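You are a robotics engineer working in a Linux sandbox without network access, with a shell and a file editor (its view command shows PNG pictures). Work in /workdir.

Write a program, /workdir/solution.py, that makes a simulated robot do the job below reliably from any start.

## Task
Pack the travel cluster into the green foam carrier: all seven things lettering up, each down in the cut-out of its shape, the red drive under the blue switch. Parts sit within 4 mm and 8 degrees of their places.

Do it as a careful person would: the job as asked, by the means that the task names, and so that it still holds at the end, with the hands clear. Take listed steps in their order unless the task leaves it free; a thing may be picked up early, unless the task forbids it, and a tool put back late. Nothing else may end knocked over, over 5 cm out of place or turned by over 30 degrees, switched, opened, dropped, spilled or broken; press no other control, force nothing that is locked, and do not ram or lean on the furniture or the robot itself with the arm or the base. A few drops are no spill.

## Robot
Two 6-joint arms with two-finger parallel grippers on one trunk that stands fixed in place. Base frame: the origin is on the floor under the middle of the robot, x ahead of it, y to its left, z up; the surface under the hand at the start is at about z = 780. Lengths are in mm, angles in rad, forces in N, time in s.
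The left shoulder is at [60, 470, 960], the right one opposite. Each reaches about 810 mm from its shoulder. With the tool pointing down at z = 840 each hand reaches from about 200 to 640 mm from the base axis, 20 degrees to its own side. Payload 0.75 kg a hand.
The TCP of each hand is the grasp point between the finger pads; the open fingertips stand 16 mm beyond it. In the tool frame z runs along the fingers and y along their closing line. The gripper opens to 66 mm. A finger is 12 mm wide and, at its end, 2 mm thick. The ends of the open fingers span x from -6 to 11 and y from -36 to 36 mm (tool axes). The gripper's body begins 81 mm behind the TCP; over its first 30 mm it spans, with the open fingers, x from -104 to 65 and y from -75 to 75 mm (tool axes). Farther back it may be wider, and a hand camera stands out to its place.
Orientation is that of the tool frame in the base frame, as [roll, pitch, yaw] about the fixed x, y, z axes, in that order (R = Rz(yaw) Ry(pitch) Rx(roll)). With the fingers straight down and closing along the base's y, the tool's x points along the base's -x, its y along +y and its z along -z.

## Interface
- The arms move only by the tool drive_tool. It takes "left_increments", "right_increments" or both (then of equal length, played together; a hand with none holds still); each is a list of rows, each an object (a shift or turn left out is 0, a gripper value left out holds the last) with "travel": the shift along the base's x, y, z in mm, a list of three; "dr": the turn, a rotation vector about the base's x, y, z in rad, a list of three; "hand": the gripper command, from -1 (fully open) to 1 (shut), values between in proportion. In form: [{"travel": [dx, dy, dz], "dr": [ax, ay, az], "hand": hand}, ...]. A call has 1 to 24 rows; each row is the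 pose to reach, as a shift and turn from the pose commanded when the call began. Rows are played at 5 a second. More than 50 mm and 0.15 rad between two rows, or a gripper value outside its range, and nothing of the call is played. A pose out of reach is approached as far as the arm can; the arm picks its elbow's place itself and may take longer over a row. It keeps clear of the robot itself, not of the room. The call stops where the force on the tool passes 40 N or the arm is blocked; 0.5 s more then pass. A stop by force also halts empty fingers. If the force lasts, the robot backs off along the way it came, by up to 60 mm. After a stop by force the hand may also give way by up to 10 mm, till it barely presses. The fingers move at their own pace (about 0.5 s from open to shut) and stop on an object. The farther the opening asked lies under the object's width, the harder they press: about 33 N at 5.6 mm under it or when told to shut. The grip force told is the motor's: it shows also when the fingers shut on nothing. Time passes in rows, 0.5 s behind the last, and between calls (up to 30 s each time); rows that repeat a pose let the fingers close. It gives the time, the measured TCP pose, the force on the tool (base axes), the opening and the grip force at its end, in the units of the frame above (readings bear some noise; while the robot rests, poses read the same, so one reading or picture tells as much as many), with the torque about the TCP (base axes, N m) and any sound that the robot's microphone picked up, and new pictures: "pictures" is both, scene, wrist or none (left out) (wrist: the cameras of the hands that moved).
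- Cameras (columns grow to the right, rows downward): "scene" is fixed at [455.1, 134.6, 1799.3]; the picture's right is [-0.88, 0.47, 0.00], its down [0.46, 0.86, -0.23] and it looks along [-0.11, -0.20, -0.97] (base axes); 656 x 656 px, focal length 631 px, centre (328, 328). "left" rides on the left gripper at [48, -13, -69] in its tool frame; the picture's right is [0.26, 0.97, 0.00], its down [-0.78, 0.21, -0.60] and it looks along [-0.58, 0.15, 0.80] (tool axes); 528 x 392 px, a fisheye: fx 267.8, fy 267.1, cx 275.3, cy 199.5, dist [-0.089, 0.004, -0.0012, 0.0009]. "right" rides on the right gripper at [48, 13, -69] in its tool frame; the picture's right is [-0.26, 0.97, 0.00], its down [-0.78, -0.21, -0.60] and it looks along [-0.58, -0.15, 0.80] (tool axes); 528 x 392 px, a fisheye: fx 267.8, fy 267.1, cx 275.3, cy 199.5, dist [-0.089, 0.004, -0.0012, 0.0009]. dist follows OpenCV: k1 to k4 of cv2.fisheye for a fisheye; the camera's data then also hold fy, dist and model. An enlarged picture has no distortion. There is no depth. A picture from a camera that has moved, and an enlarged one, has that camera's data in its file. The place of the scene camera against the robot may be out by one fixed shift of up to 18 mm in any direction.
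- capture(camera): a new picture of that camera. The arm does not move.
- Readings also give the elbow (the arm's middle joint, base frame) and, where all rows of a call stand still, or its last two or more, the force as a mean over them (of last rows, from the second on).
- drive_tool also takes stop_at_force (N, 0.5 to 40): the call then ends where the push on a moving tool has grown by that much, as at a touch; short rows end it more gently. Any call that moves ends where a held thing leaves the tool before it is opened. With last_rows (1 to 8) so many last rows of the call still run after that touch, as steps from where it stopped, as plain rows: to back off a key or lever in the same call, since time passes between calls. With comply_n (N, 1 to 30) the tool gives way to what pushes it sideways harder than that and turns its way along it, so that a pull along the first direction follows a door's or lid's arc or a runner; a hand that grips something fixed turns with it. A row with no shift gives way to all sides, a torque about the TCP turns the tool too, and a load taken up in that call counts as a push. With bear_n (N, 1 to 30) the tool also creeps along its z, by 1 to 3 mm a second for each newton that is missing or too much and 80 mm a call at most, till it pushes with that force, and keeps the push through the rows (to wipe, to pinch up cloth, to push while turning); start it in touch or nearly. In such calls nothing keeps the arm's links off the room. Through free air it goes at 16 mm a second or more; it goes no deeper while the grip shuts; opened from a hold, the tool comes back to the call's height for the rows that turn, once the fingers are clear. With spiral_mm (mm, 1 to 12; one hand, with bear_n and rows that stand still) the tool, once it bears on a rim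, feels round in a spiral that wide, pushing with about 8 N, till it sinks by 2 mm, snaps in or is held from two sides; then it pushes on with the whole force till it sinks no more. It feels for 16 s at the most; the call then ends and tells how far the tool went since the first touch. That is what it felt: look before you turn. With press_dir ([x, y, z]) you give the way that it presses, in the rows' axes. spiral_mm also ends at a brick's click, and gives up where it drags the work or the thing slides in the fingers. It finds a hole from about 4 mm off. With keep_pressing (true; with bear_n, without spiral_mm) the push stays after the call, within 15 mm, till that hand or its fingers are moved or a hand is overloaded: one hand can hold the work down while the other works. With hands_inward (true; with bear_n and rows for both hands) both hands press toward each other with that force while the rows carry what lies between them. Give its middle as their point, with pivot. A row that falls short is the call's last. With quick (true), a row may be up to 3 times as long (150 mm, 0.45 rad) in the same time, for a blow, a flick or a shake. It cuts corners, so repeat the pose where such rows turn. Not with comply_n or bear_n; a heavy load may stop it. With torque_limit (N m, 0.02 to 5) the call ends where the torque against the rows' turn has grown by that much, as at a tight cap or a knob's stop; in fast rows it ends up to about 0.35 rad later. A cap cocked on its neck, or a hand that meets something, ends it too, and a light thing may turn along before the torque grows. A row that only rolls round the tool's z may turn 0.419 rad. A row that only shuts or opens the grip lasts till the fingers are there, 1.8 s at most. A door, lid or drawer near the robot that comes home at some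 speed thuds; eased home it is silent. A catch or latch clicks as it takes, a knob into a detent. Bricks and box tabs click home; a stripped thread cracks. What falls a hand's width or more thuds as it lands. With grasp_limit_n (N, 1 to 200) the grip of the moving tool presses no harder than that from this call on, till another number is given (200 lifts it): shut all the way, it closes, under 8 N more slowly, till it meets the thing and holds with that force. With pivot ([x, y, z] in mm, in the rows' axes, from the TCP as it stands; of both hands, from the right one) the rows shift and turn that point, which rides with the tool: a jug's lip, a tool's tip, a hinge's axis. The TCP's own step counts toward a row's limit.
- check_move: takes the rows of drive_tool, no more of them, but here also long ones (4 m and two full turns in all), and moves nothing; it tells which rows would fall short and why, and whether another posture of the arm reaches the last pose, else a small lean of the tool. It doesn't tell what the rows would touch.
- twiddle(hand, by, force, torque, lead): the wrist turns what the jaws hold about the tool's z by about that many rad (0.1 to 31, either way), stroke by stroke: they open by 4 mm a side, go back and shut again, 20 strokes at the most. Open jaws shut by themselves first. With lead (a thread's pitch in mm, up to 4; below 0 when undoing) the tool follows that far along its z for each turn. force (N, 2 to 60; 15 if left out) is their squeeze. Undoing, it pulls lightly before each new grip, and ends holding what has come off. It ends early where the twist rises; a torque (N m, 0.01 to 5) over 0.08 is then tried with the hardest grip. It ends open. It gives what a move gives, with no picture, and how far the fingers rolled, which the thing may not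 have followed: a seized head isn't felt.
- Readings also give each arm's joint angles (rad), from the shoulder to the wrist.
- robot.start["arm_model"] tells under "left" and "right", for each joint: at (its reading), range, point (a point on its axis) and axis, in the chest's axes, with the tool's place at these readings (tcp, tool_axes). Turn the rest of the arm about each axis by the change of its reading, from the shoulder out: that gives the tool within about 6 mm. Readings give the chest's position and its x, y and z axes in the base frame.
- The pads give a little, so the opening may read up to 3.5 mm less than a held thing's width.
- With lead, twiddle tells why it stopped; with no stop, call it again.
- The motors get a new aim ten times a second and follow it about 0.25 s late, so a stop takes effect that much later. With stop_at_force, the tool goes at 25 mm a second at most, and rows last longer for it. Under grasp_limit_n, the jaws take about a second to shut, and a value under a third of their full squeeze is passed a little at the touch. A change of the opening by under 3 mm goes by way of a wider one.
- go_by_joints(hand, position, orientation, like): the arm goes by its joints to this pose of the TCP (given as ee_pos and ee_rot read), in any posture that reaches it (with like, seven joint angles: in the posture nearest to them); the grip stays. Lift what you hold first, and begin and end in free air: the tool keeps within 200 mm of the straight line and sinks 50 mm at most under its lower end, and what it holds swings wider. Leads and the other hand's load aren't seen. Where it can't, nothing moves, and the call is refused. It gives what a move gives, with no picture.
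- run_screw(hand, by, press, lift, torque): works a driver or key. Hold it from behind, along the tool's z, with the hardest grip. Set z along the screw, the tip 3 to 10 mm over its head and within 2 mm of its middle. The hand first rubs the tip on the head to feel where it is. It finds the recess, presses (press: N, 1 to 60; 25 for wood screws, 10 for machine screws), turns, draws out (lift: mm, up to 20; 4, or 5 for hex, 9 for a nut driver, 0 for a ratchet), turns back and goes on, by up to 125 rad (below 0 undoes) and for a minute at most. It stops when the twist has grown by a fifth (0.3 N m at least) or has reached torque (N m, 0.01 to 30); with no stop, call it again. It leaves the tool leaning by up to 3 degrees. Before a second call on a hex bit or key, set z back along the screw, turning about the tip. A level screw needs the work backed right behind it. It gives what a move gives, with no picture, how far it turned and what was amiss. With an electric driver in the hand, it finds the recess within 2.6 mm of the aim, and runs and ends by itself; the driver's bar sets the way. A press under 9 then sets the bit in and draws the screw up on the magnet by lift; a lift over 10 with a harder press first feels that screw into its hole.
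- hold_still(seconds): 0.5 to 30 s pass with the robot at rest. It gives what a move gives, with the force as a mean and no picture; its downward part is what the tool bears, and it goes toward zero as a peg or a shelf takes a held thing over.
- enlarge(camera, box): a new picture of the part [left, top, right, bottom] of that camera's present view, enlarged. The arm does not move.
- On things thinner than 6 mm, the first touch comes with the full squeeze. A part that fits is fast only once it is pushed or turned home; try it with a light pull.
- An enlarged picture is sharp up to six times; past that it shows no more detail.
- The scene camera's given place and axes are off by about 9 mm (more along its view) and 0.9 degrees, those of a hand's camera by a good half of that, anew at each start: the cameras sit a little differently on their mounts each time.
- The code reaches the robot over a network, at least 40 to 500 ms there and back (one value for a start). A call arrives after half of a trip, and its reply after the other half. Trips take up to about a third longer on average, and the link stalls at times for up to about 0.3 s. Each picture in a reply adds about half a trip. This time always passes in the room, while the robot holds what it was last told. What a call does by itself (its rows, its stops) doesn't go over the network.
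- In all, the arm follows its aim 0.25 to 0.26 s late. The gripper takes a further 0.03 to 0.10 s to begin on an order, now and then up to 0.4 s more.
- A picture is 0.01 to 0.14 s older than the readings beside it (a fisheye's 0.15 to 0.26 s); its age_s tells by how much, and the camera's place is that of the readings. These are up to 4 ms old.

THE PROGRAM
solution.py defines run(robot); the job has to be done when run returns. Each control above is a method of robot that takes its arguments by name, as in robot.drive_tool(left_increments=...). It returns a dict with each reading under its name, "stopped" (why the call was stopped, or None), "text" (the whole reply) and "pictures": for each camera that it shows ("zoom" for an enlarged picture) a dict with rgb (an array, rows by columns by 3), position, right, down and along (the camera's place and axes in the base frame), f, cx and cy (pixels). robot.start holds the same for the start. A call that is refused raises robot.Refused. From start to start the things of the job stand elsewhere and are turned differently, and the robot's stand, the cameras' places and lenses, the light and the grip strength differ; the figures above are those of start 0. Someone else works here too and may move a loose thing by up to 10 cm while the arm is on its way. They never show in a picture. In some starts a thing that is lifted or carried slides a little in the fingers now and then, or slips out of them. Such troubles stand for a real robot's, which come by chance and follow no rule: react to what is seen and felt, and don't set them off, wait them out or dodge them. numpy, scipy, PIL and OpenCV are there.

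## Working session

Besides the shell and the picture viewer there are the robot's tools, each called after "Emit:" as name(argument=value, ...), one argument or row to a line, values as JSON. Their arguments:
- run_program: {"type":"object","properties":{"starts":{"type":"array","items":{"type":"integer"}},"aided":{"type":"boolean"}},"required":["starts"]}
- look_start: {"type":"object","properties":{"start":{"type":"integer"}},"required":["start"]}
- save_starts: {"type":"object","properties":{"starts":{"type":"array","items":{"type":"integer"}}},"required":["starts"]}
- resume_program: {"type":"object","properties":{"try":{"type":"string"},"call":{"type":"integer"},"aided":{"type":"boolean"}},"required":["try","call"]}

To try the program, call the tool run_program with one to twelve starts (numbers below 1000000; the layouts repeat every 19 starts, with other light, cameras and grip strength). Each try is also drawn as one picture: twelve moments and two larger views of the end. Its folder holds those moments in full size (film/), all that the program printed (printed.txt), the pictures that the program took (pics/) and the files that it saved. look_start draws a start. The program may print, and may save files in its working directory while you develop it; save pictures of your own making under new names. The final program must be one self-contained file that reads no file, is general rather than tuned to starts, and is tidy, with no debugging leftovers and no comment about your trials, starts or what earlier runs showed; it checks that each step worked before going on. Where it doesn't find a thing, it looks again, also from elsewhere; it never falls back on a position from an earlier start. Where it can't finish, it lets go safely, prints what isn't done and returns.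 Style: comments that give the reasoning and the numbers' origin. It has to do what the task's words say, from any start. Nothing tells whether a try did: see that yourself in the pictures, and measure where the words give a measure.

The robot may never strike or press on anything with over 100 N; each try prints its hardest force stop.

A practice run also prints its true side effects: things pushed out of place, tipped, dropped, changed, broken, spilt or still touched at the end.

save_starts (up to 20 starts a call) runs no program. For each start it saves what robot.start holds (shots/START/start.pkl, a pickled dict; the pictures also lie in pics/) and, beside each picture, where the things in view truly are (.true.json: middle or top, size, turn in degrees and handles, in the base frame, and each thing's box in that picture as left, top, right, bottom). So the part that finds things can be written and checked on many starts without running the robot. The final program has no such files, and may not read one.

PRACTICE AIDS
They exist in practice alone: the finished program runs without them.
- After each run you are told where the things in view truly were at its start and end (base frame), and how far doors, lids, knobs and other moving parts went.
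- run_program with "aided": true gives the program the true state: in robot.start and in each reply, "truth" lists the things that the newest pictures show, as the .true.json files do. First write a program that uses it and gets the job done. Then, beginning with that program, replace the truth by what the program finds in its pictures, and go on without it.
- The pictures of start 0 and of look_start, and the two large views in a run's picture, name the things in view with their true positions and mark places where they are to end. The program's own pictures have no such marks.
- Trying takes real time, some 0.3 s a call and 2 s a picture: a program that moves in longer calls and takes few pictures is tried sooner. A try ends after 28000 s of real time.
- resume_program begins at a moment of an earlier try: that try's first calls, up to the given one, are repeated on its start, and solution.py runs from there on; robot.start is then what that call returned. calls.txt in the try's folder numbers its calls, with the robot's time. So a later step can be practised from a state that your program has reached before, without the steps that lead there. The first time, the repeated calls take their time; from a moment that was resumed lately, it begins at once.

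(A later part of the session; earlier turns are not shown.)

```bash
cd /workdir/dev; cat parts/70_job.py
```

```text
# ---------------------------------------------------------------- the job

GOOD = 0.62                              # right fits score 0.75 to 1, wrong ones seldom over 0.55
CLOSE = spread(1.5, 6.0, 1.2, 0.7)       # as near to a pose as the joints' slip lets a hand settle
INSET, HOOK_DEPTH, OVERRUN = 4.5, 5.5, -2.5
# The way into a cut-out, as the low corner's insets from the end wall and the side wall, and the
# shares of the two tilts: corner in, to the end wall, long edge down, to the side wall.
STAGES = [((INSET, INSET), (1, 1)), ((OVERRUN, INSET), (1, 1)), ((-1.5, INSET), (0, 1)), ((-1, OVERRUN), (0, 1))]


def bodies(pieces):
    return [apply(at, kind.hull) for kind, at in pieces]


class Job:
    def __init__(self, robot):
        self.robot, self.layout = robot, Layout()
        self.arms = [Arm(robot, side) for side in ("left", "right")]
        self.planner = Planner(self.arms, self.layout)
        self.scene_shift = np.zeros(3)     # the scene camera's true place less its given one
        self.sighted = []                  # loose pieces as a hand camera last saw them

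    # ------------------------------------------------------------ looking

    def scene(self):
        for arm in self.arms:
            arm.park()
        picture = self.robot.capture(camera="scene")["pictures"]["scene"]
        return View(picture, shifted(camera_pose(picture), self.scene_shift))

    def overlook(self, arm, point, height):
        """A hand camera's view of a point from a height, or from as near to it as the arm gets."""
        out = unit((point - arm.chain.shoulder) * [1, 1, 0])
        poses = [hand_pose(point + UP * height - back * out, np.arctan2(out[1], out[0]), lean * DEG)
                 for back in range(0, 400, 20) for lean in (15, 0)]
        arm.travel(max(poses, key=lambda m: min(arm.slack(m), 30)), FULL_OPENING)
        return arm.look(empty=True)

    def calibrate(self):
        """Find the carrier. Its level top then tells how the scene camera and each hand err."""
        seen = best_fit(find_carrier(self.scene(), None, 350, spread(7, 15, 0.7, 4)) for _ in range(3))
        if seen.quality < GOOD:
            views = (self.overlook(arm, np.array([x, 0, FOAM_TOP]), 200) for x in (400, 550) for arm in self.arms)
            seen = best_fit(find_carrier(view, None, 350, spread(15, 10, 3, 6)) for view in views)
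        if seen.quality < GOOD:
            raise Trouble("the carrier is not to be seen")
        rough, places = level(*seen.pose[:2, 3], FOAM_TOP, yaw_of(seen.pose)), []
        for arm in self.arms:
            for along, height in ((0, 150), (-80, 110), (80, 110)):
                near = find_carrier(self.overlook(arm, apply(rough, [along, 0, 0]), height), rough, 120, spread(15, 10, 3, 6))
                if near.quality > GOOD and near.count > 120:
                    places.append(arm.correct(near.pose, FOAM_TOP, yaw_of(rough))[:3, 3])
                    break
            arm.park()
        place = np.mean(places, 0) if places else rough[:3, 3]
        self.scene_shift = place - seen.pose[:3, 3]
        self.layout.carrier = level(*place, yaw_of(rough))

    def pieces_in(self, view, kind, middle, reach):
        """The loose things of a kind in a view, the surest first."""
        layout, found = self.layout, []
        view = view.without(bodies(layout.packed_pieces(layout.carrier)))
        for score, at in search_thing(view, kind, middle, reach)[:6]:
            doubt = spread(8, 2, 1, 8) if view.bend is None else spread(10, 8, 3, 12)
            if layout.on_carrier(at):     # it lies higher than the search took it to
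                ray = view.pose[:3, 3] - at[:3, 3]
                at, doubt = shifted(at, ray * (CARRIER.height - 6) / ray[2]), spread(10, 8, 10, 12)
            seen = best_fit(fit_thing(view, kind, start, doubt) for start in nudged(at, 8, 0)[:3])
            near_arm = min(norm((at[:3, 3] - arm.chain.shoulder)[:2]) for arm in self.arms) < 790
            on_table = at[0, 3] > 220 if layout.table is None else layout.overhang(at[None, :3, 3]) < 110
            if seen.quality > 0.5 and score + seen.share > 1.15 and near_arm and on_table:
                found.append((score + seen.share, Piece(kind, upright(kind, seen.pose))))
        return [piece for _, piece in sorted(found, key=lambda pair: -pair[0])]

    def missing(self):
        wanted = Counter(pocket.kind for pocket in POCKETS if pocket not in self.layout.packed)
        return wanted - Counter(piece.kind for piece in self.layout.loose)

    def add(self, pieces):
        for piece in pieces:
            if self.missing()[piece.kind] and not any(
                    other.kind is piece.kind and norm((other.pose - piece.pose)[:2, 3]) < 45 for other in self.layout.loose):
                self.layout.loose.append(piece)

    def survey(self):
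        """Where everything lies now; anything may have been moved since the last look."""
        layout, view = self.layout, self.scene()
        seen = find_carrier(view, layout.carrier, 250, spread(7, 4, 0.7, 4), layout.packed)
        if seen.quality > GOOD:
            layout.carrier = level(*seen.pose[:2, 3], FOAM_TOP, yaw_of(seen.pose))
            for pocket in [pocket for pocket in layout.packed if pocket is not DRIVE_POCKET]:
                top = apply(seen.pose @ pocket.floor, footprint(pocket.kind) * 0.7 + UP * pocket.kind.height)
                found, visible = view.from_above(view.shows(pocket.kind.colour), top[None])
                if found.sum() < 0.2 * visible.sum():
                    layout.packed.remove(pocket)
        layout.loose = []
        for kind in self.missing():
            for piece in self.pieces_in(view, kind, np.array([450, 0]), 620):
                # A hand camera's sight is the better one, where both tell of the same place.
                self.add([other for other in self.sighted if other.kind is kind
                          and norm((other.pose - piece.pose)[:2, 3]) < 35] or [piece])
        self.add(self.sighted)
        for (x, y), arm in itertools.product([(320, 420), (520, 400), (320, 130), (520, 130)], self.arms):
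            if self.missing():
                point = np.array([x, y * np.sign(arm.chain.shoulder[1]), TABLE])
                close = self.overlook(arm, point, 210)
                found = [piece for kind in self.missing() for piece in self.pieces_in(close, kind, point, 260)]
                self.sighted += found
                self.add(found)
                arm.park()
        if layout.table is None:
            layout.note_start()
        points = grid((500, 0), 600, 4, TABLE + 8)
        other, _ = view.without(bodies(layout.pieces()), 7).from_above(1 - view.shows("wood"), points)
        other = cv2.morphologyEx(np.uint8(other > 0.6), cv2.MORPH_OPEN, np.ones((3, 3)))    # less the grain
        points = points[::2, ::2][other[::2, ::2] > 0]
        # Toward the robot and to the sides the table ends soon; what shows there is the floor.
        beyond = layout.overhang(points[:, None])
        layout.clutter = points[(beyond < -10) | ((layout.overhang(points[:, None] - [130, 0, 0]) < 0) & (points[:, 0] > 450))]

    def forget(self, piece):
        self.sighted = [other for other in self.sighted
                        if other.kind is not piece.kind or norm((other.pose - piece.pose)[:2, 3]) > 45]

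    def see_piece(self, arm, kind, at, close):
        view, layout = arm.look(empty=True), self.layout
        on_carrier = layout.on_carrier(at)
        if on_carrier:
            seen = best_fit(fit_thing(view, kind, start, spread(7, 8, 10, 10), self.rim_height(kind))
                            for start in nudged(at, 9, 12))
        else:
            doubt = spread(5, 5, 3, 5) if close else spread(11, 9, 3, 12)
            seen = best_fit(fit_thing(view, kind, start, doubt) for start in nudged(at, 8, 0)[:3])
        if seen.quality > 0.8:
            found = [upright(kind, seen.pose)]
        else:
            found = [piece.pose for piece in self.pieces_in(view, kind, at[:3, 3], 140)]
            found += [upright(kind, seen.pose)] if seen.quality > GOOD else []
        if not found:
            raise Trouble(f"the {kind.name} is no longer where it was")
        found = like(kind, min(found, key=lambda m: norm((m - at)[:2, 3])), at)
        if norm((found - at)[:2, 3]) > 22 or abs(wrap(yaw_of(found) - yaw_of(at))) > 15 * DEG:
            self.sighted.append(Piece(kind, found))
            raise Trouble(f"the {kind.name} lies elsewhere than was planned for")
        return found

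    @staticmethod
    def rim_height(kind):
        return FOAM_TOP + (DRIVE_POCKET.rim[2, 3] if kind is DRIVE else 0)

    def see_carrier(self, arm, view, close, others=()):
        """Renew the carrier's pose, and what is known of the arm's errors, if the view tells them."""
        layout = self.layout
        view = view.without(bodies(others))
        if close:
            seen = best_fit(fit_carrier(view, layout.carrier, spread(by, 3, 1, 1.5), layout.packed) for by in (3, 7))
        else:
            seen = find_carrier(view, layout.carrier, 130, spread(10, 8, 3, 5), layout.packed)
        good = seen.quality > GOOD and tilt_of(seen.pose) < 8 * DEG
        if good:
            layout.carrier = arm.correct(seen.pose, FOAM_TOP)
        elif not close:
            raise Trouble("the carrier is no longer where it was")
        return layout.carrier

    def see_load(self, arm, view, sunk_to=-np.inf):
        """Renew the held thing's pose in the fingers, where it may have slid. Tells if it was seen."""
        if arm.opening < arm.load.width - 5:     # the pads give up to 3.5 mm
            raise Trouble(f"the {arm.load.name} has slipped out")
        # In the shade of a cut-out the outline is unsure, so a pose is kept while the lettering stays put.
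        still = np.sum(lettering(view, arm.load, arm.pose @ arm.held) * arm.mark) > 0.85
        if still and (sunk_to > TABLE or arm.sure > 0.95):
            return True
        seen = best_fit(fit_thing(view, arm.load, start, spread(3.5, 4, 5, 4), sunk_to)
                        for start in nudged(arm.pose @ arm.held, 8, 12)[:1 if still else None])
        if seen.quality > (arm.sure if still else GOOD):
            arm.held, arm.sure = inverse(arm.pose) @ seen.pose, seen.quality
            arm.mark = lettering(view, arm.load, seen.pose)
        return still or seen.quality > GOOD

    def watch(self, arm, close=True, sunk_to=-np.inf):
        """Look at the held thing and the carrier in one picture; gives the thing in the carrier's frame."""
        view = arm.look()
        self.see_load(arm, view, sunk_to)
        self.see_carrier(arm, view, close, [Piece(arm.load, arm.pose @ arm.held)])
        return inverse(self.layout.carrier) @ arm.pose @ arm.held

    def check_seat(self, arm, pocket):
        """Count a thing as packed only if it is seen down in its cut-out."""
        layout, kind, view = self.layout, pocket.kind, arm.look()
        if pocket in layout.packed:
            layout.packed.remove(pocket)
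        seat = layout.carrier @ pocket.floor
        seen = best_fit(fit_thing(view, kind, start, spread(4, 7, 7, 4), self.rim_height(kind))
                        for start in nudged(raised(seat, 2), 8, 12))
        if seen.quality < 0.45:
            raise Trouble(f"the {kind.name} is not to be seen in its cut-out")
        in_tool = inverse(arm.pose) @ seen.pose
        seat = self.see_carrier(arm, view, True, [Piece(kind, seen.pose)]) @ pocket.floor
        off = inverse(seat) @ arm.pose @ in_tool
        # With one edge on the rim, the middle stands half the cut-out's depth too high.
        if apply(off, footprint(kind))[:, 2].max() > 8 or norm(off[:2, 3]) > 12:
            self.sighted.append(Piece(kind, upright(kind, seat @ off)))
            raise Trouble(f"the {kind.name} is not down in its cut-out")
        layout.packed.append(pocket)

    # ------------------------------------------------------------ moving things

    def take_hold(self, grip, at, see, lowest=TABLE + 1):
        """Shut the fingers on something; see(at, close) gives its pose from a new picture."""
        arm = grip.arm

        def tool():
            return raised(at @ grip.tool, max(0, lowest - apply(at @ grip.tool, hand_points(grip.opening))[:, 2].min()))

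        arm.travel(backed(tool(), 75), grip.opening)
        at = see(at, False)
        arm.go(backed(tool(), 26), step=15)
        at = see(at, True)
        arm.settle(backed(tool(), 26), spread(2.5, 7, 2, 2), 2)
        arm.go(tool(), step=8)
        if abs(arm.miss(tool())[2]) > 2.5:
            arm.go(tool(), step=4, touching=arm.miss(tool())[2] < 0)
        if arm.miss(tool())[2] < -4.5 or norm(arm.miss(tool())[:2]) > 8:
            raise Trouble("a finger has met something on its way down")
        in_tool = inverse(arm.pose) @ at
        arm.grip(0)
        if arm.opening < grip.width - 5:
            raise Trouble("the fingers have shut on nothing")
        return in_tool

    def take(self, piece, grip):
        arm, kind, lowest = grip.arm, piece.kind, TABLE + 1
        self.forget(piece)
        if self.layout.on_carrier(piece.pose):
            lowest = self.rim_height(kind) + 1
            grip = grip._replace(opening=min(grip.opening, kind.width + 10))
        return self.take_hold(grip, piece.pose, lambda at, close: self.see_piece(arm, kind, at, close), lowest)

    def lift(self, piece, grip):
        arm = grip.arm
        arm.held, arm.load, arm.mark = self.take(piece, grip), piece.kind, 0.0
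        lay = arm.pose @ arm.held
        arm.go(raised(arm.pose, 22), step=10)
        seen = self.see_load(arm, arm.look())
        bite = piece.kind.height - apply(inverse(arm.held), PAD)[2]
        if not seen or bite < 4.5 or abs(arm.opening - piece.kind.width) > 5:
            lowest = [apply(at, piece.kind.hull)[:, 2].min() for at in (lay, arm.pose @ arm.held)]
            arm.go(raised(arm.pose, lowest[0] - lowest[1] - 2), step=6, touching=True)
            arm.let_go(10)
            raise Trouble(f"the {piece.kind.name} doesn't sit well in the fingers")

    def set_down(self, arm, spots):
        """Set the held thing down on the first of these spots that the hand gets to with ease."""
        kind, layout = arm.load, self.layout
        poses = (spots[:, None] @ kind.like_turns).reshape(-1, 4, 4)
        tools = poses @ inverse(arm.held)
        costs = reach_cost(arm, tools) + np.repeat(np.arange(len(spots)), len(kind.like_turns)) / 100
        costs += np.abs(arm.chain.solve(tools)[:, 5] - arm.angles[5]) / 3
        some = np.argsort(costs)[:200]
        costs = costs[some] + self.planner.hand_room_cost(tools[some], kind.width + 12, layout.pieces())
        spot = poses[some[costs.argmin()]]
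        arm.travel(raised(spot @ inverse(arm.held), 25))
        self.see_load(arm, arm.look())
        arm.settle(raised(spot @ inverse(arm.held), 25), spread(4, 8, 2, 4), 2)
        arm.go(raised(spot @ inverse(arm.held), -4), step=8, touching=True)
        self.sighted.append(Piece(kind, spot))
        arm.let_go(12)

    def way_in(self, arm, pocket, tried):
        """The turn in the cut-out and the corner to lead with that suit the arm and the neighbours."""
        kind, layout, ways = pocket.kind, self.layout, []
        for rim, corner in itertools.product(pocket.rim @ kind.like_turns, low_corners(kind)):
            tools = layout.carrier @ rim @ np.array([hooked(kind, corner, *stage) for stage in (
                (INSET, -55, 1), (OVERRUN, HOOK_DEPTH, 1), (0, 10, 0))]) @ inverse(arm.held)
            points = apply(tools, hand_points(kind.width))
            cost = (room_cost(points, [piece for piece in layout.packed_pieces(layout.carrier) if piece.kind is not DRIVE]).max()
                    + room_cost(points[:, -len(BODY):] - UP * 8, [carrier_piece(layout.carrier)]).max()
                    + max(35 - arm.slack(tools).min(), 0) / 3 + NEVER * (arm.slack(tools).min() < 3)
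                    + abs(arm.chain.solve(tools[0])[5] - arm.angles[5]) / 2
                    + tilt_of(tools[1] @ np.diag([1, -1, -1, 1])) / (15 * DEG) + 3 * tried.count(tuple(corner)))
            ways.append((cost, rim, corner))
        cost, rim, corner = min(ways, key=lambda way: way[0])
        if cost >= NEVER:
            raise Trouble(f"the {arm.side} arm does not get to the cut-out of the {kind.name}")
        tried.append(tuple(corner))
        return rim, corner

    def insert(self, arm, pocket, rim, corner):
        """Hook a corner in, slide it to the walls and lower the rest. Tells if all edges are in."""
        kind, height = pocket.kind, self.rim_height(pocket.kind)
        half = kind.size[:2] / 2

        def tool(inset, depth, share=1.0):
            return self.layout.carrier @ rim @ hooked(kind, corner, inset, depth, share) @ inverse(arm.held)

        arm.travel(tool(INSET, height - FOAM_TOP - 42))
        self.watch(arm, close=False)
        arm.go(tool(INSET, -9), step=12)
        self.watch(arm)
        arm.settle(tool(INSET, -9), CLOSE, 3)
        depth = HOOK_DEPTH
        for insets, share in STAGES[:1] + STAGES[3:] if kind.round else STAGES:
            at_wall = (np.array(insets) < 0) & (corner != 0)
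            for _ in range(3):
                arm.go(tool(insets, depth, share), step=4, touching=True)
                low = apply(inverse(rim) @ self.watch(arm, sunk_to=height), np.r_[corner * half, 0])
                gaps = half + CLEARANCE - corner * low[:2]
                if low[2] > -2 and gaps.min() < -1:     # it is up on the rim
                    return False
                if low[2] > -3.5:     # the shoulder's friction holds it high
                    depth = min(depth + 2, 10)
                if low[2] < -2.5 and (gaps < 1.5 + HOOK_DEPTH * hook_tilts(kind) / 2)[at_wall].all():
                    break
        # The drive goes in less far, as the fingers have to follow it into the narrow notch.
        depth = 7 if kind is DRIVE else 11
        arm.go(tool((-1, -2), depth, (0, 0.6)), tool(-1, depth, 0), step=4, touching=True)
        for _ in range(2):
            under = apply(inverse(rim) @ self.watch(arm, sunk_to=height), footprint(kind))[:, 2]
            if under.max() < -1 and under.mean() < -3:
                return True
            arm.go(tool(-1, depth, 0), step=3, touching=True)
        return False

    def pack(self, arm, pocket):
        tried = []
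        while not self.insert(arm, pocket, *self.way_in(arm, pocket, tried)):
            arm.go(raised(arm.pose, 20), step=8)
            if len(tried) == 3:
                raise Trouble(f"the {pocket.kind.name} does not go into its cut-out")
        arm.let_go(6 if pocket is DRIVE_POCKET else 10)
        self.check_seat(arm, pocket)

    def drag(self, piece, grip, goal):
        """Slide a loose piece, or the carrier, along the table."""
        arm, layout = grip.arm, self.layout
        planned = piece.pose if piece else layout.carrier

        def see(_, close):
            if norm((self.see_carrier(arm, arm.look(empty=True), close) - planned)[:2, 3]) > 25:
                raise Trouble("the carrier lies elsewhere than was planned for")
            return layout.carrier

        held = self.take(piece, grip) if piece else self.take_hold(grip, planned, see)
        # The way was planned among things as the scene camera saw them, so it is kept as a shift.
        begin, step = arm.pose @ held, difference(goal, planned)
        way = [pose(about(2, step[5] * share) @ begin[:3, :3], begin[:3, 3] + step[:3] * share * [1, 1, 0])
               for share in np.linspace(0, 1, 7)[1:]]
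        arm.go(*[at @ inverse(held) for at in way if arm.slack(at @ inverse(held)) > 0], step=9, touching=True)
        if not piece:
            layout.carrier = level(*(arm.pose @ held)[:2, 3], FOAM_TOP, yaw_of(arm.pose @ held))
        arm.let_go(FULL_OPENING if piece else 10)
        if not piece and grip.name[0] in layout.packed:
            self.check_seat(arm, grip.name[0])

    def recover(self, arm):
        """After a trouble: set down what is still held, and get the hand clear."""
        for _ in range(3):
            try:
                if arm.load and arm.opening > arm.load.width - 5:
                    spots = self.planner.spots(arm.load, self.layout.pieces())
                    self.set_down(arm, spots[np.argsort(norm(spots[:, :2, 3] - arm.pose[:2, 3]))])
                elif arm.load or arm.pose[2, 3] < TRAVEL_HEIGHT:
                    arm.let_go(8)
                return arm.park()
            except (Trouble, self.robot.Refused) as trouble:
                print("while clearing the hand:", trouble)

    def attempt(self, step):
        arm = step.grip.arm
        try:
            if isinstance(step, Drag):
                self.drag(*step)
            else:
                self.lift(step.piece, step.grip)
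                self.layout.loose = [piece for piece in self.layout.loose if piece is not step.piece]
                if step.pocket:
                    self.pack(arm, step.pocket)
                else:
                    self.planner.set_downs[step.piece.kind] += 1
                    self.set_down(arm, step.spot[None])
            arm.park()
        except (Trouble, self.robot.Refused) as trouble:
            print(trouble)
            self.planner.setbacks[step.grip.name] += 1
            self.recover(arm)

    def work(self):
        """One step after each survey, so that every plan starts from what is really there."""
        layout, idle, returns = self.layout, 0, 0
        self.calibrate()
        for _ in range(45):     # a plain job takes 8 to 14 steps
            self.survey()
            step = self.planner.next_step() if layout.loose else None
            if step is None and (len(layout.packed) == len(POCKETS) or idle == 2):
                if layout.astray(layout.carrier) < 0.8 or returns == 4:
                    return
                step, returns = self.planner.way_home(), returns + 1
                if step is None:
                    return
            if step is None:
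                idle, self.sighted = idle + 1, []
            else:
                self.attempt(step)


def run(robot):
    job = Job(robot)
    try:
        job.work()
    except (Trouble, robot.Refused) as trouble:
        print(trouble)
        for arm in job.arms:
            job.recover(arm)
    left = [pocket.kind.name for pocket in POCKETS if pocket not in job.layout.packed]
    print("Not packed: " + ", ".join(left) if left else "All seven things are packed.")
```

```bash
cd /workdir/dev; cat parts/30_vision.py
```

```text
# ---------------------------------------------------------------- pictures
# A pixel's tone is (log red/green, log blue/green, log green) less that of the table's wood in the
# same camera, which takes out colour cast and brightness. Each colour is a line of tones, from
# pale under glare to full, with the range of its log green.

COLOURS = {
    "wood": ([(-0.03, 0.04), (0.1, -0.08)], (-1.3, 0.35)),
    "foam": ([(-0.29, 0.2), (-0.29, 0.13), (-0.38, 0.0)], (-1.2, 0.8)),
    "white": ([(-0.09, 0.2), (-0.3, 0.38), (-0.32, 0.47)], (-0.1, 1.0)),
    "black": ([(0.0, 0.2), (-0.16, 0.31), (-0.3, 0.47)], (-3.0, -0.3)),
    "blue": ([(-0.42, 0.6), (-0.58, 0.75), (-1.1, 1.1)], (-1.6, 0.3)),
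    "red": ([(0.25, 0.3), (0.44, 0.27), (0.9, 0.1), (1.4, 0.15)], (-2.0, 0.2)),
    "orange": ([(0.15, 0.05), (0.45, -0.45), (0.6, -0.8), (0.9, -1.4)], (-0.1, 0.5)),
    "yellow": ([(-0.2, -0.12), (-0.18, -0.35), (0.0, -0.6), (0.05, -1.6)], (0.0, 0.9)),
}
TONE_LOW, TONE_STEP, TONE_BINS = np.array([-1.2, -1.8, -2.6]), np.array([0.04, 0.04, 0.1]), (66, 76, 36)


def colour_table():
    """For each bin of tones the number of the nearest colour."""
    tones = TONE_LOW + TONE_STEP * (np.moveaxis(np.indices(TONE_BINS), 0, -1) + 0.5)
    distances = []
    for line, (dark, bright) in COLOURS.values():
        dots = np.vstack([np.linspace(a, b, 12) for a, b in zip(line, line[1:])])
        off_line = norm(tones[:, :, 0, None, :2] - dots).min(-1)[..., None]
        distances.append(np.hypot(off_line, 0.5 * (tones[..., 2] - np.clip(tones[..., 2], dark, bright))))
    return np.argmin(distances, 0).astype(np.uint8)


COLOUR_TABLE = colour_table()


def tone_bins(tones):
    return np.clip((tones - TONE_LOW) / TONE_STEP, 0, np.array(TONE_BINS) - 1).astype(int)


def sample(image, pixels):
    pixels = np.asarray(pixels, np.float32)
    return cv2.remap(image, pixels[..., 0], pixels[..., 1], cv2.INTER_LINEAR)


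def grid(middle, reach, step, z):
    """Points of a level square; rows run along y, columns along x."""
    marks = np.arange(-reach, reach + step / 2, step)
    x, y = np.meshgrid(middle[0] + marks, middle[1] + marks)
    return np.dstack([x, y, np.full_like(x, z)])


def camera_pose(picture):
    axes = np.transpose([picture["right"], picture["down"], picture["along"]])
    return pose(Rotation.from_matrix(axes).as_matrix(), picture["position"])


class View:
    """A picture with the pose of its camera. `clear` marks the pixels that may be judged."""

    def __init__(self, picture, at, wood=None):
        self.pose, self.rgb, self.bend = at, picture["rgb"], picture.get("dist")
        self.focal = np.array([picture["f"], picture.get("fy", picture["f"])])
        self.centre = np.array([picture["cx"], picture["cy"]])
        self.light = ((self.rgb.astype(np.float32) / 255 + 0.055) / 1.055) ** 2.4
        self.clear = np.ones(self.rgb.shape[:2], np.float32)
        if self.bend is not None:    # the fisheye's circle ends 267 px from its centre
            rows, columns = np.indices(self.clear.shape)
            self.clear[np.hypot(columns - self.centre[0], rows - self.centre[1]) > 261] = 0
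        red, green, blue = cv2.split(np.log(cv2.GaussianBlur(self.rgb.astype(np.float32), (0, 0), 0.6) + 6))
        self.tone = np.dstack([red - green, blue - green, green])
        self.wood = self.wood_tone() if wood is None else wood
        self.tone -= self.wood
        self.colours = COLOUR_TABLE[tuple(np.moveaxis(tone_bins(self.tone), -1, 0))]

    def wood_tone(self):
        """The median of what is brown on the table in front of the robot."""
        pixels = self.project(grid((600, 0), 300, 4, TABLE))
        tones = sample(self.tone, pixels)[sample(self.clear, pixels) > 0.99]
        brown = tones[(np.abs(tones[:, :2] - [0.35, -0.5]) < 0.25).all(1)]
        return np.median(brown, 0) if len(brown) > 100 else np.array([0.32, -0.47, 4.75], np.float32)

    def project(self, points):
        seen = apply(inverse(self.pose), points)
        if self.bend is None:
            return seen[..., :2] / np.maximum(seen[..., 2:], 1e-3) * self.focal + self.centre
        angle = np.arctan2(norm(seen[..., :2]), seen[..., 2])
        inside = np.minimum(angle, 1.3) ** 2
        radius = angle * (1 + sum(k * inside ** (i + 1) for i, k in enumerate(self.bend)))
        return unit(seen[..., :2]) * radius[..., None] * self.focal + self.centre

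    def shows(self, *colours):
        return np.float32([colour in colours for colour in COLOURS])[self.colours]

    def silhouette(self, points):
        """Those of a convex body's points that make its outline, in order."""
        rays = points - self.pose[:3, 3]
        ahead = unit(unit(rays).mean(0))
        across = unit(np.cross(self.pose[:3, 1], ahead))
        flat = rays @ np.c_[across, np.cross(ahead, across)] / np.maximum(rays @ ahead, 1)[:, None]
        return points[cv2.convexHull(flat.astype(np.float32) * 1000, returnPoints=False)[:, 0]]

    def outline(self, points, sunk_to=-np.inf):
        """Points along a convex body's outline above a height, and at each the way off the body."""
        corners = self.silhouette(np.c_[points[:, :2], np.maximum(points[:, 2], sunk_to)])
        line, ahead = along_edges(corners, 1.5)
        outward = unit(np.cross(ahead, line - self.pose[:3, 3]))
        return line, outward * np.sign(((line - corners.mean(0)) * outward).sum(1))[:, None]

    def beside(self, points, outline):
        """Which points show at least 5 px outside an outline."""
        return (unit(points - self.pose[:3, 3]) @ outline[1].T).max(1) > 5 / self.focal[0]

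    def without(self, bodies, margin=3):
        """The same view with what these convex bodies cover left unjudged."""
        other = copy.copy(self)
        other.clear = self.clear.copy()
        for points in bodies:
            line = self.project(self.outline(points)[0])
            line = np.round(np.clip(line, -2000, 2000)).astype(np.int32)
            cv2.fillPoly(other.clear, [line], 0)
            cv2.polylines(other.clear, [line], True, 0, 2 * margin)
        return other

    def from_above(self, image, points):
        """An image's values at points of the room, and how well each is seen."""
        pixels = self.project(points)
        seen = sample(self.clear, pixels)
        return sample(image, pixels) * seen, seen


# ---------------------------------------------------------------- finding things roughly

def search(view, colour, size, z, middle, reach, step, yaws):
    """Where level rectangles (with one yaw: discs) of a colour lie: [(score, pose)], best first.

    The score is the share of the colour inside the shape, less a fine for the same colour in a
    ring round it; what is hidden counts for little."""
    points = grid(middle, reach + size[0] / 2, step, z)
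    found, seen = view.from_above(view.shows(colour), points)
    found = cv2.morphologyEx(found, cv2.MORPH_CLOSE, np.ones((5, 5)))    # fills in the lettering
    pad = int((norm(size[:2]) / 2 + 12) / step) + 1
    spots = grid((0, 0), pad * step, step, 0)
    outside = [(np.abs(spots @ turn([0, 0, yaw]))[..., :2] - size[:2] / 2).max(-1) for yaw in yaws]
    if len(yaws) == 1:
        outside = [norm(spots) - size[0] / 2]
    kernels = [[(area / area.sum()).astype(np.float32) for area in (gap < 0, (gap > 4) & (gap < 12))]
               for gap in outside]
    padded = [np.pad(image, pad) for image in (found, seen)]
    out = []
    for left, top, wide, high, area in cv2.connectedComponentsWithStats(np.uint8(found > 0.5))[2][1:]:
        if not 0.2 < area * step ** 2 / (size[0] * size[1]) < 8:
            continue
        parts = [image[top:top + high + 2 * pad, left:left + wide + 2 * pad] for image in padded]
        scores = []
        for pair in kernels:
            (inner, inner_seen), (ring, ring_seen) = (
                [cv2.matchTemplate(part, kernel, cv2.TM_CCORR) for part in parts] for kernel in pair)
            scores.append(inner / (0.7 * inner_seen + 0.3) - 1.5 * ring / (0.7 * ring_seen + 0.3))
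        yaw, row, column = np.unravel_index(np.argmax(scores), np.shape(scores))
        place = points[top + row, left + column]
        if norm(place[:2] - middle[:2]) < reach:
            out.append((np.max(scores), level(*place, yaws[yaw])))
    return sorted(out, key=lambda hit: -hit[0])


def search_thing(view, kind, middle, reach, z=TABLE):
    yaws = [0.0] if kind.round else np.arange(0, kind.period, 6 * DEG)
    lift = 0.6 * kind.height     # seen at a slant, the outline lies about this high
    found = search(view, kind.colour, kind.size, z + lift, middle, reach, 2.5, yaws)
    return [(score, raised(at, -lift)) for score, at in found if score > 0.25]


# ---------------------------------------------------------------- fitting outlines closely

class Fit(namedtuple("Fit", "pose share count")):
    """Share and count are of the edge points in view that end within about a pixel of an edge."""

    @property
    def quality(self):
        return self.share * min(self.count / 60, 1)


class Probes:
    """Short lines of pixels across a model's edges, from inside to outside."""

    def __init__(self, view, points, outward, width):
        pixels = view.project(points)
        along = unit(view.project(points + 0.1 * np.cross(outward, unit(points - view.pose[:3, 3]))) - pixels)
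        normals = along[:, ::-1] * [1, -1]
        normals *= np.sign(((view.project(points + 0.1 * outward) - pixels) * normals).sum(1))[:, None]
        self.view, self.width = view, width
        self.step = max(0.5, width / 8)
        self.half = int(max(2.5, 0.6 * width) / self.step)     # samples on each side of an edge
        count = int(width / self.step) + self.half
        self.offsets = (np.arange(-count, count) + 0.5) * self.step
        lines = pixels[:, None] + normals[:, None] * self.offsets[:, None]
        keep = sample(view.clear, lines)[:, count - self.half:count + self.half].min(1) > 0.99
        keep &= norm(normals) > 0.5
        self.points, self.pixels, self.normals = points[keep], pixels[keep], normals[keep]
        self.lines, self.along = lines[keep], along[keep]

    def values(self, image):
        return sum(sample(image, self.lines + side * self.along[:, None]) for side in (-1, 0, 1)) / 3

    def drop(self, values):
        """At each place along the lines: the mean just inside less the mean just outside."""
        sums = np.cumsum(np.insert(values, 0, 0, axis=1), 1) / self.half
        h = self.half
        return 2 * sums[:, h:-h] - sums[:, :-2 * h] - sums[:, 2 * h:]

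    def pick(self, strength, least):
        """The offset of the strongest near edge on each line, and whether there is one."""
        places = self.offsets[self.half - 1:-self.half] + self.step / 2
        strength = strength * (self.drop(np.abs(np.gradient(self.values(self.view.clear), axis=1))) == 0)
        best = (strength - 0.4 * least * np.abs(places) / self.width).argmax(1)
        rows = np.arange(len(best))
        offsets, found = places[best], strength[rows, best] > least
        if self.step == 0.5:
            # Blur mixes light evenly, so the edge lies in the middle of the change in light.
            light = self.values(self.view.light)
            change = np.maximum(-(np.diff(light, axis=1) * self.drop(light)[rows, best][:, None]).sum(-1), 0)
            middles = self.offsets[1:] - self.step / 2
            weights = change ** 2 * (np.abs(middles - offsets[:, None]) < 2.2) + 1e-20
            offsets = np.clip((weights * middles).sum(1) / weights.sum(1), offsets - 1.5, offsets + 1.5)
        return offsets, found

    def colour_edges(self, colour):
        """Edges of a body, by the tones that this very picture shows inside and outside it."""
        bins = tuple(np.moveaxis(tone_bins(self.values(self.view.tone)) // 2, -1, 0))
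        is_colour = self.values(self.view.shows(colour))
        sure = self.values(self.view.clear) * np.minimum(np.abs(self.offsets) / self.width, 1)
        counts = []
        for weights in ((self.offsets < 0) * (0.2 + 0.8 * is_colour), (self.offsets > 0) * (1 - 0.8 * is_colour)):
            table = np.zeros(np.array(TONE_BINS) // 2)
            np.add.at(table, bins, weights * sure)
            counts.append(gaussian_filter(table, 0.6)[bins] + 0.01)
        return self.pick(self.drop(counts[0] / (counts[0] + counts[1])), 0.3)

    def dark_edges(self):
        return self.pick(-self.drop(self.values(self.view.tone)[..., 2]), 0.15)

    def foam_edges(self):
        """Edges of the foam's top, which is brighter than the walls and the shell beside it."""
        foam = self.values(self.view.shows("foam", "white"))
        on_foam = np.cumsum(np.insert(foam, 0, 0, axis=1), 1)
        on_foam = (on_foam[:, self.half:-self.half] - on_foam[:, :-2 * self.half]) / self.half > 0.5
        darker = self.drop(self.values(self.view.tone)[..., 2])
        return self.pick((np.minimum(darker, 0.15) + 0.1 * darker) * on_foam, 0.035)


def fit(view, at, edges, widths, expected, doubt):
    """Move a model's pose till its edges lie on those of the picture.

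    edges(at) gives sets of (points, outward, how to find them, their play in mm). `doubt` tells
    how far the model may lie from the expected pose (3 in mm, 3 in rad, in its own axes)."""
    for width in widths:
        sets = []
        for points, outward, find, play in edges(at):
            probes = Probes(view, points, outward, width) if len(points) else None
            if probes and len(probes.points):
                offsets, found = find(probes)
                sets.append((probes.points, probes.pixels + probes.normals * offsets[:, None], probes.normals,
                             found, play * view.focal[0] / norm(probes.points - view.pose[:3, 3])))
        if sum(len(one[0]) for one in sets) < 10:
            return Fit(at, 0.0, 0)
        points, goal, normals, found, play = (np.concatenate(part) for part in zip(*sets))
        points = apply(inverse(at), points)
        for scale in np.array([1.0, 0.5, 0.25, 0.2]) * width:
            pixels = view.project(apply(at, points))
            miss = ((goal - pixels) * normals).sum(1)
            slope = np.transpose([((view.project(apply(at, points + axis * 0.01)) - pixels) * normals).sum(1)
                                  for axis in np.eye(3)]) / 0.01
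            slope = np.c_[slope, np.cross(points, slope)]
            # Neighbouring points err together, so each counts as if it were 1.5 px uncertain or more.
            weights = found / (1 + (miss / (scale + play)) ** 2) / (max(1.5, 0.6 * width) + 2 * play) ** 2
            off = difference(inverse(at) @ expected, np.eye(4))
            step = np.linalg.solve((slope.T * weights) @ slope + np.diag(doubt ** -2.0),
                                   (slope.T * weights) @ miss + off / doubt ** 2)
            at = at @ pose(turn(step[3:]), step[:3])
    good = found & (np.abs(miss) < 1.2 + play)
    return Fit(at, good.mean(), good.sum())


def spread(xy, z, tilt, yaw):
    return np.array([xy, xy, z, tilt * DEG, tilt * DEG, yaw * DEG])


def widths_for(view, at, reach):
    """Shrinking search widths in px, for a pose that may be `reach` mm off."""
    first = np.clip(reach * view.focal[0] / norm(at[:3, 3] - view.pose[:3, 3]), 4, 36)
    return list(np.geomspace(first, 2, int(np.log(first / 2) / 0.35) + 2))


def fit_thing(view, kind, at, doubt, sunk_to=-np.inf):
    """`sunk_to` is the height of the rim that hides a thing's lower part."""
    def edges(at):
        yield *view.outline(apply(at, kind.hull), sunk_to), partial(Probes.colour_edges, colour=kind.colour), 0

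    return fit(view, at, edges, widths_for(view, at, 1.5 * doubt[0]), at, doubt)


def fit_carrier(view, at, doubt, packed=()):
    """Packed things hide the edges of their cut-outs, so their own outlines stand in for those."""
    packed = [pocket for pocket in packed if pocket is not DRIVE_POCKET]

    def edges(at):
        things = [view.outline(apply(at @ pocket.floor, pocket.kind.hull), at[2, 3]) for pocket in packed]
        foam = apply(at, FOAM_EDGES[0]), FOAM_EDGES[1] @ at[:3, :3].T
        for pocket, own in zip([None, *packed], [foam, *things]):
            points, outward = (part[::2 if pocket else 1] for part in own)
            free = np.all([view.beside(points, other) for other in things if other is not own]
                          + [np.ones(len(points))], 0)
            find = partial(Probes.colour_edges, colour=pocket.kind.colour) if pocket else Probes.foam_edges
            yield points[free], outward[free], find, CLEARANCE if pocket else 0

    return fit(view, at, edges, widths_for(view, at, 1.5 * doubt[0]), at, doubt)


def fit_fingers(view, tool, opening):
    """The tool's pose as the hand camera sees it. The camera sits some 5 mm off its given place."""
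    points, outward, eye = [], [], apply(inverse(tool), view.pose[:3, 3])
    for side in (-1, 1):
        corners = finger(FINGER_OUTLINE, side, opening)
        middle = corners.mean(0)
        for a, b in zip(corners, corners[1:]):
            line = np.linspace(a, b, int(min(norm(b - a) / 0.4, 30)) + 2)[1:-1]
            away = unit(np.cross(b - a, eye - line))
            points.append(line)
            outward.append(away * np.sign(((line - middle) * away).sum(1))[:, None])
    points, outward = np.vstack(points), np.vstack(outward)
    across, deep = np.arange(-14, 15, 1.4), np.arange(-24, 25, 3.0)
    shifts = np.array(list(itertools.product(across, across, deep))) @ view.pose[:3, :3].T @ tool[:3, :3]
    # Light, capped a little under the wood's, shows the outline but hardly the finger's own edges.
    bright = np.minimum(np.exp(2 * view.tone[..., 2]), 0.7)
    inner, outer = (sample(bright, view.project(apply(tool, (points + by * outward)[::3] + shifts[:, None])))
                    for by in (-1.2, 1.2))

    def edges(at):
        yield apply(at, points), outward @ at[:3, :3].T, Probes.dark_edges, 0

    fits = [fit(view, tool @ pose(np.eye(3), shift), edges, (5, 3, 2), tool, spread(7, 7, 0.5, 0.5))
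            for shift in shifts[np.argsort((inner - outer).mean(1))[:4]]]
    return max(fits, key=lambda result: result.count)


def lettering(view, kind, at):
    """The fine detail on a thing's top as a unit vector. It is alike only within about a pixel."""
    points = grid((0, 0), kind.length / 2, 0.5, kind.height).reshape(-1, 3)
    points = points[gap_to(points[:, None] * [1, 1, 0], kind, np.eye(4)) < -3.5]
    grey = np.sqrt(view.light.mean(2))
    detail = cv2.GaussianBlur(grey, (0, 0), 1) - cv2.GaussianBlur(grey, (0, 0), 3)
    return unit(sample(detail, view.project(apply(at, points))[None])[0])


def best_fit(fits):
    """The first very good one of fits made as they are needed, or else the best."""
    best = Fit(None, 0.0, 0)
    for result in fits:
        best = max(best, result, key=lambda one: one.quality)
        if best.quality > 0.86:
            break
    return best


def nudged(at, shift, tilt):
    """A pose, and then others round it to start a fit from."""
    steps = [(0, 0, 0), (shift, 0, 0), (-shift, 0, 0), (0, 0, shift), (0, 0, -shift), (0, shift, 0), (0, -shift, 0)]
    tilts = [(0, tilt, 0), (0, -tilt, 0), (tilt, 0, 0), (-tilt, 0, 0)] if tilt else []
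    return [at @ level(*step) for step in steps] + [at @ pose(turn(np.radians(way)), 0) for way in tilts]


def like(kind, at, near):
    """Of the turns in which a thing looks the same, the one nearest to another pose's."""
    off = yaw_of(at) - yaw_of(near)
    return at @ level(0, 0, 0, (0 if kind.round else wrap(off, kind.period)) - off)


def find_carrier(view, near, reach, doubt, packed=()):
    """The carrier within `reach` of a pose; with no pose, anywhere and either way round."""
    def starts():
        if near is not None:
            yield near
        middle = np.array([480, 0]) if near is None else near[:2, 3]
        yaws = np.arange(-90, 90, 4) * DEG + (0 if near is None else yaw_of(near))
        for _, at in search(view, "foam", FOAM, FOAM_TOP, middle, reach, 5, yaws)[:2]:
            for along, flip in itertools.product((0, -20, 20), (0, np.pi) if near is None else (0,)):
                yield at @ level(along, 0, 0, flip)
        if near is not None:
            for x, y in itertools.product((-22, 0, 22), repeat=2):
                yield near @ level(x, y, 0)

    return best_fit(fit_carrier(view, at, doubt, packed) for at in starts())
```

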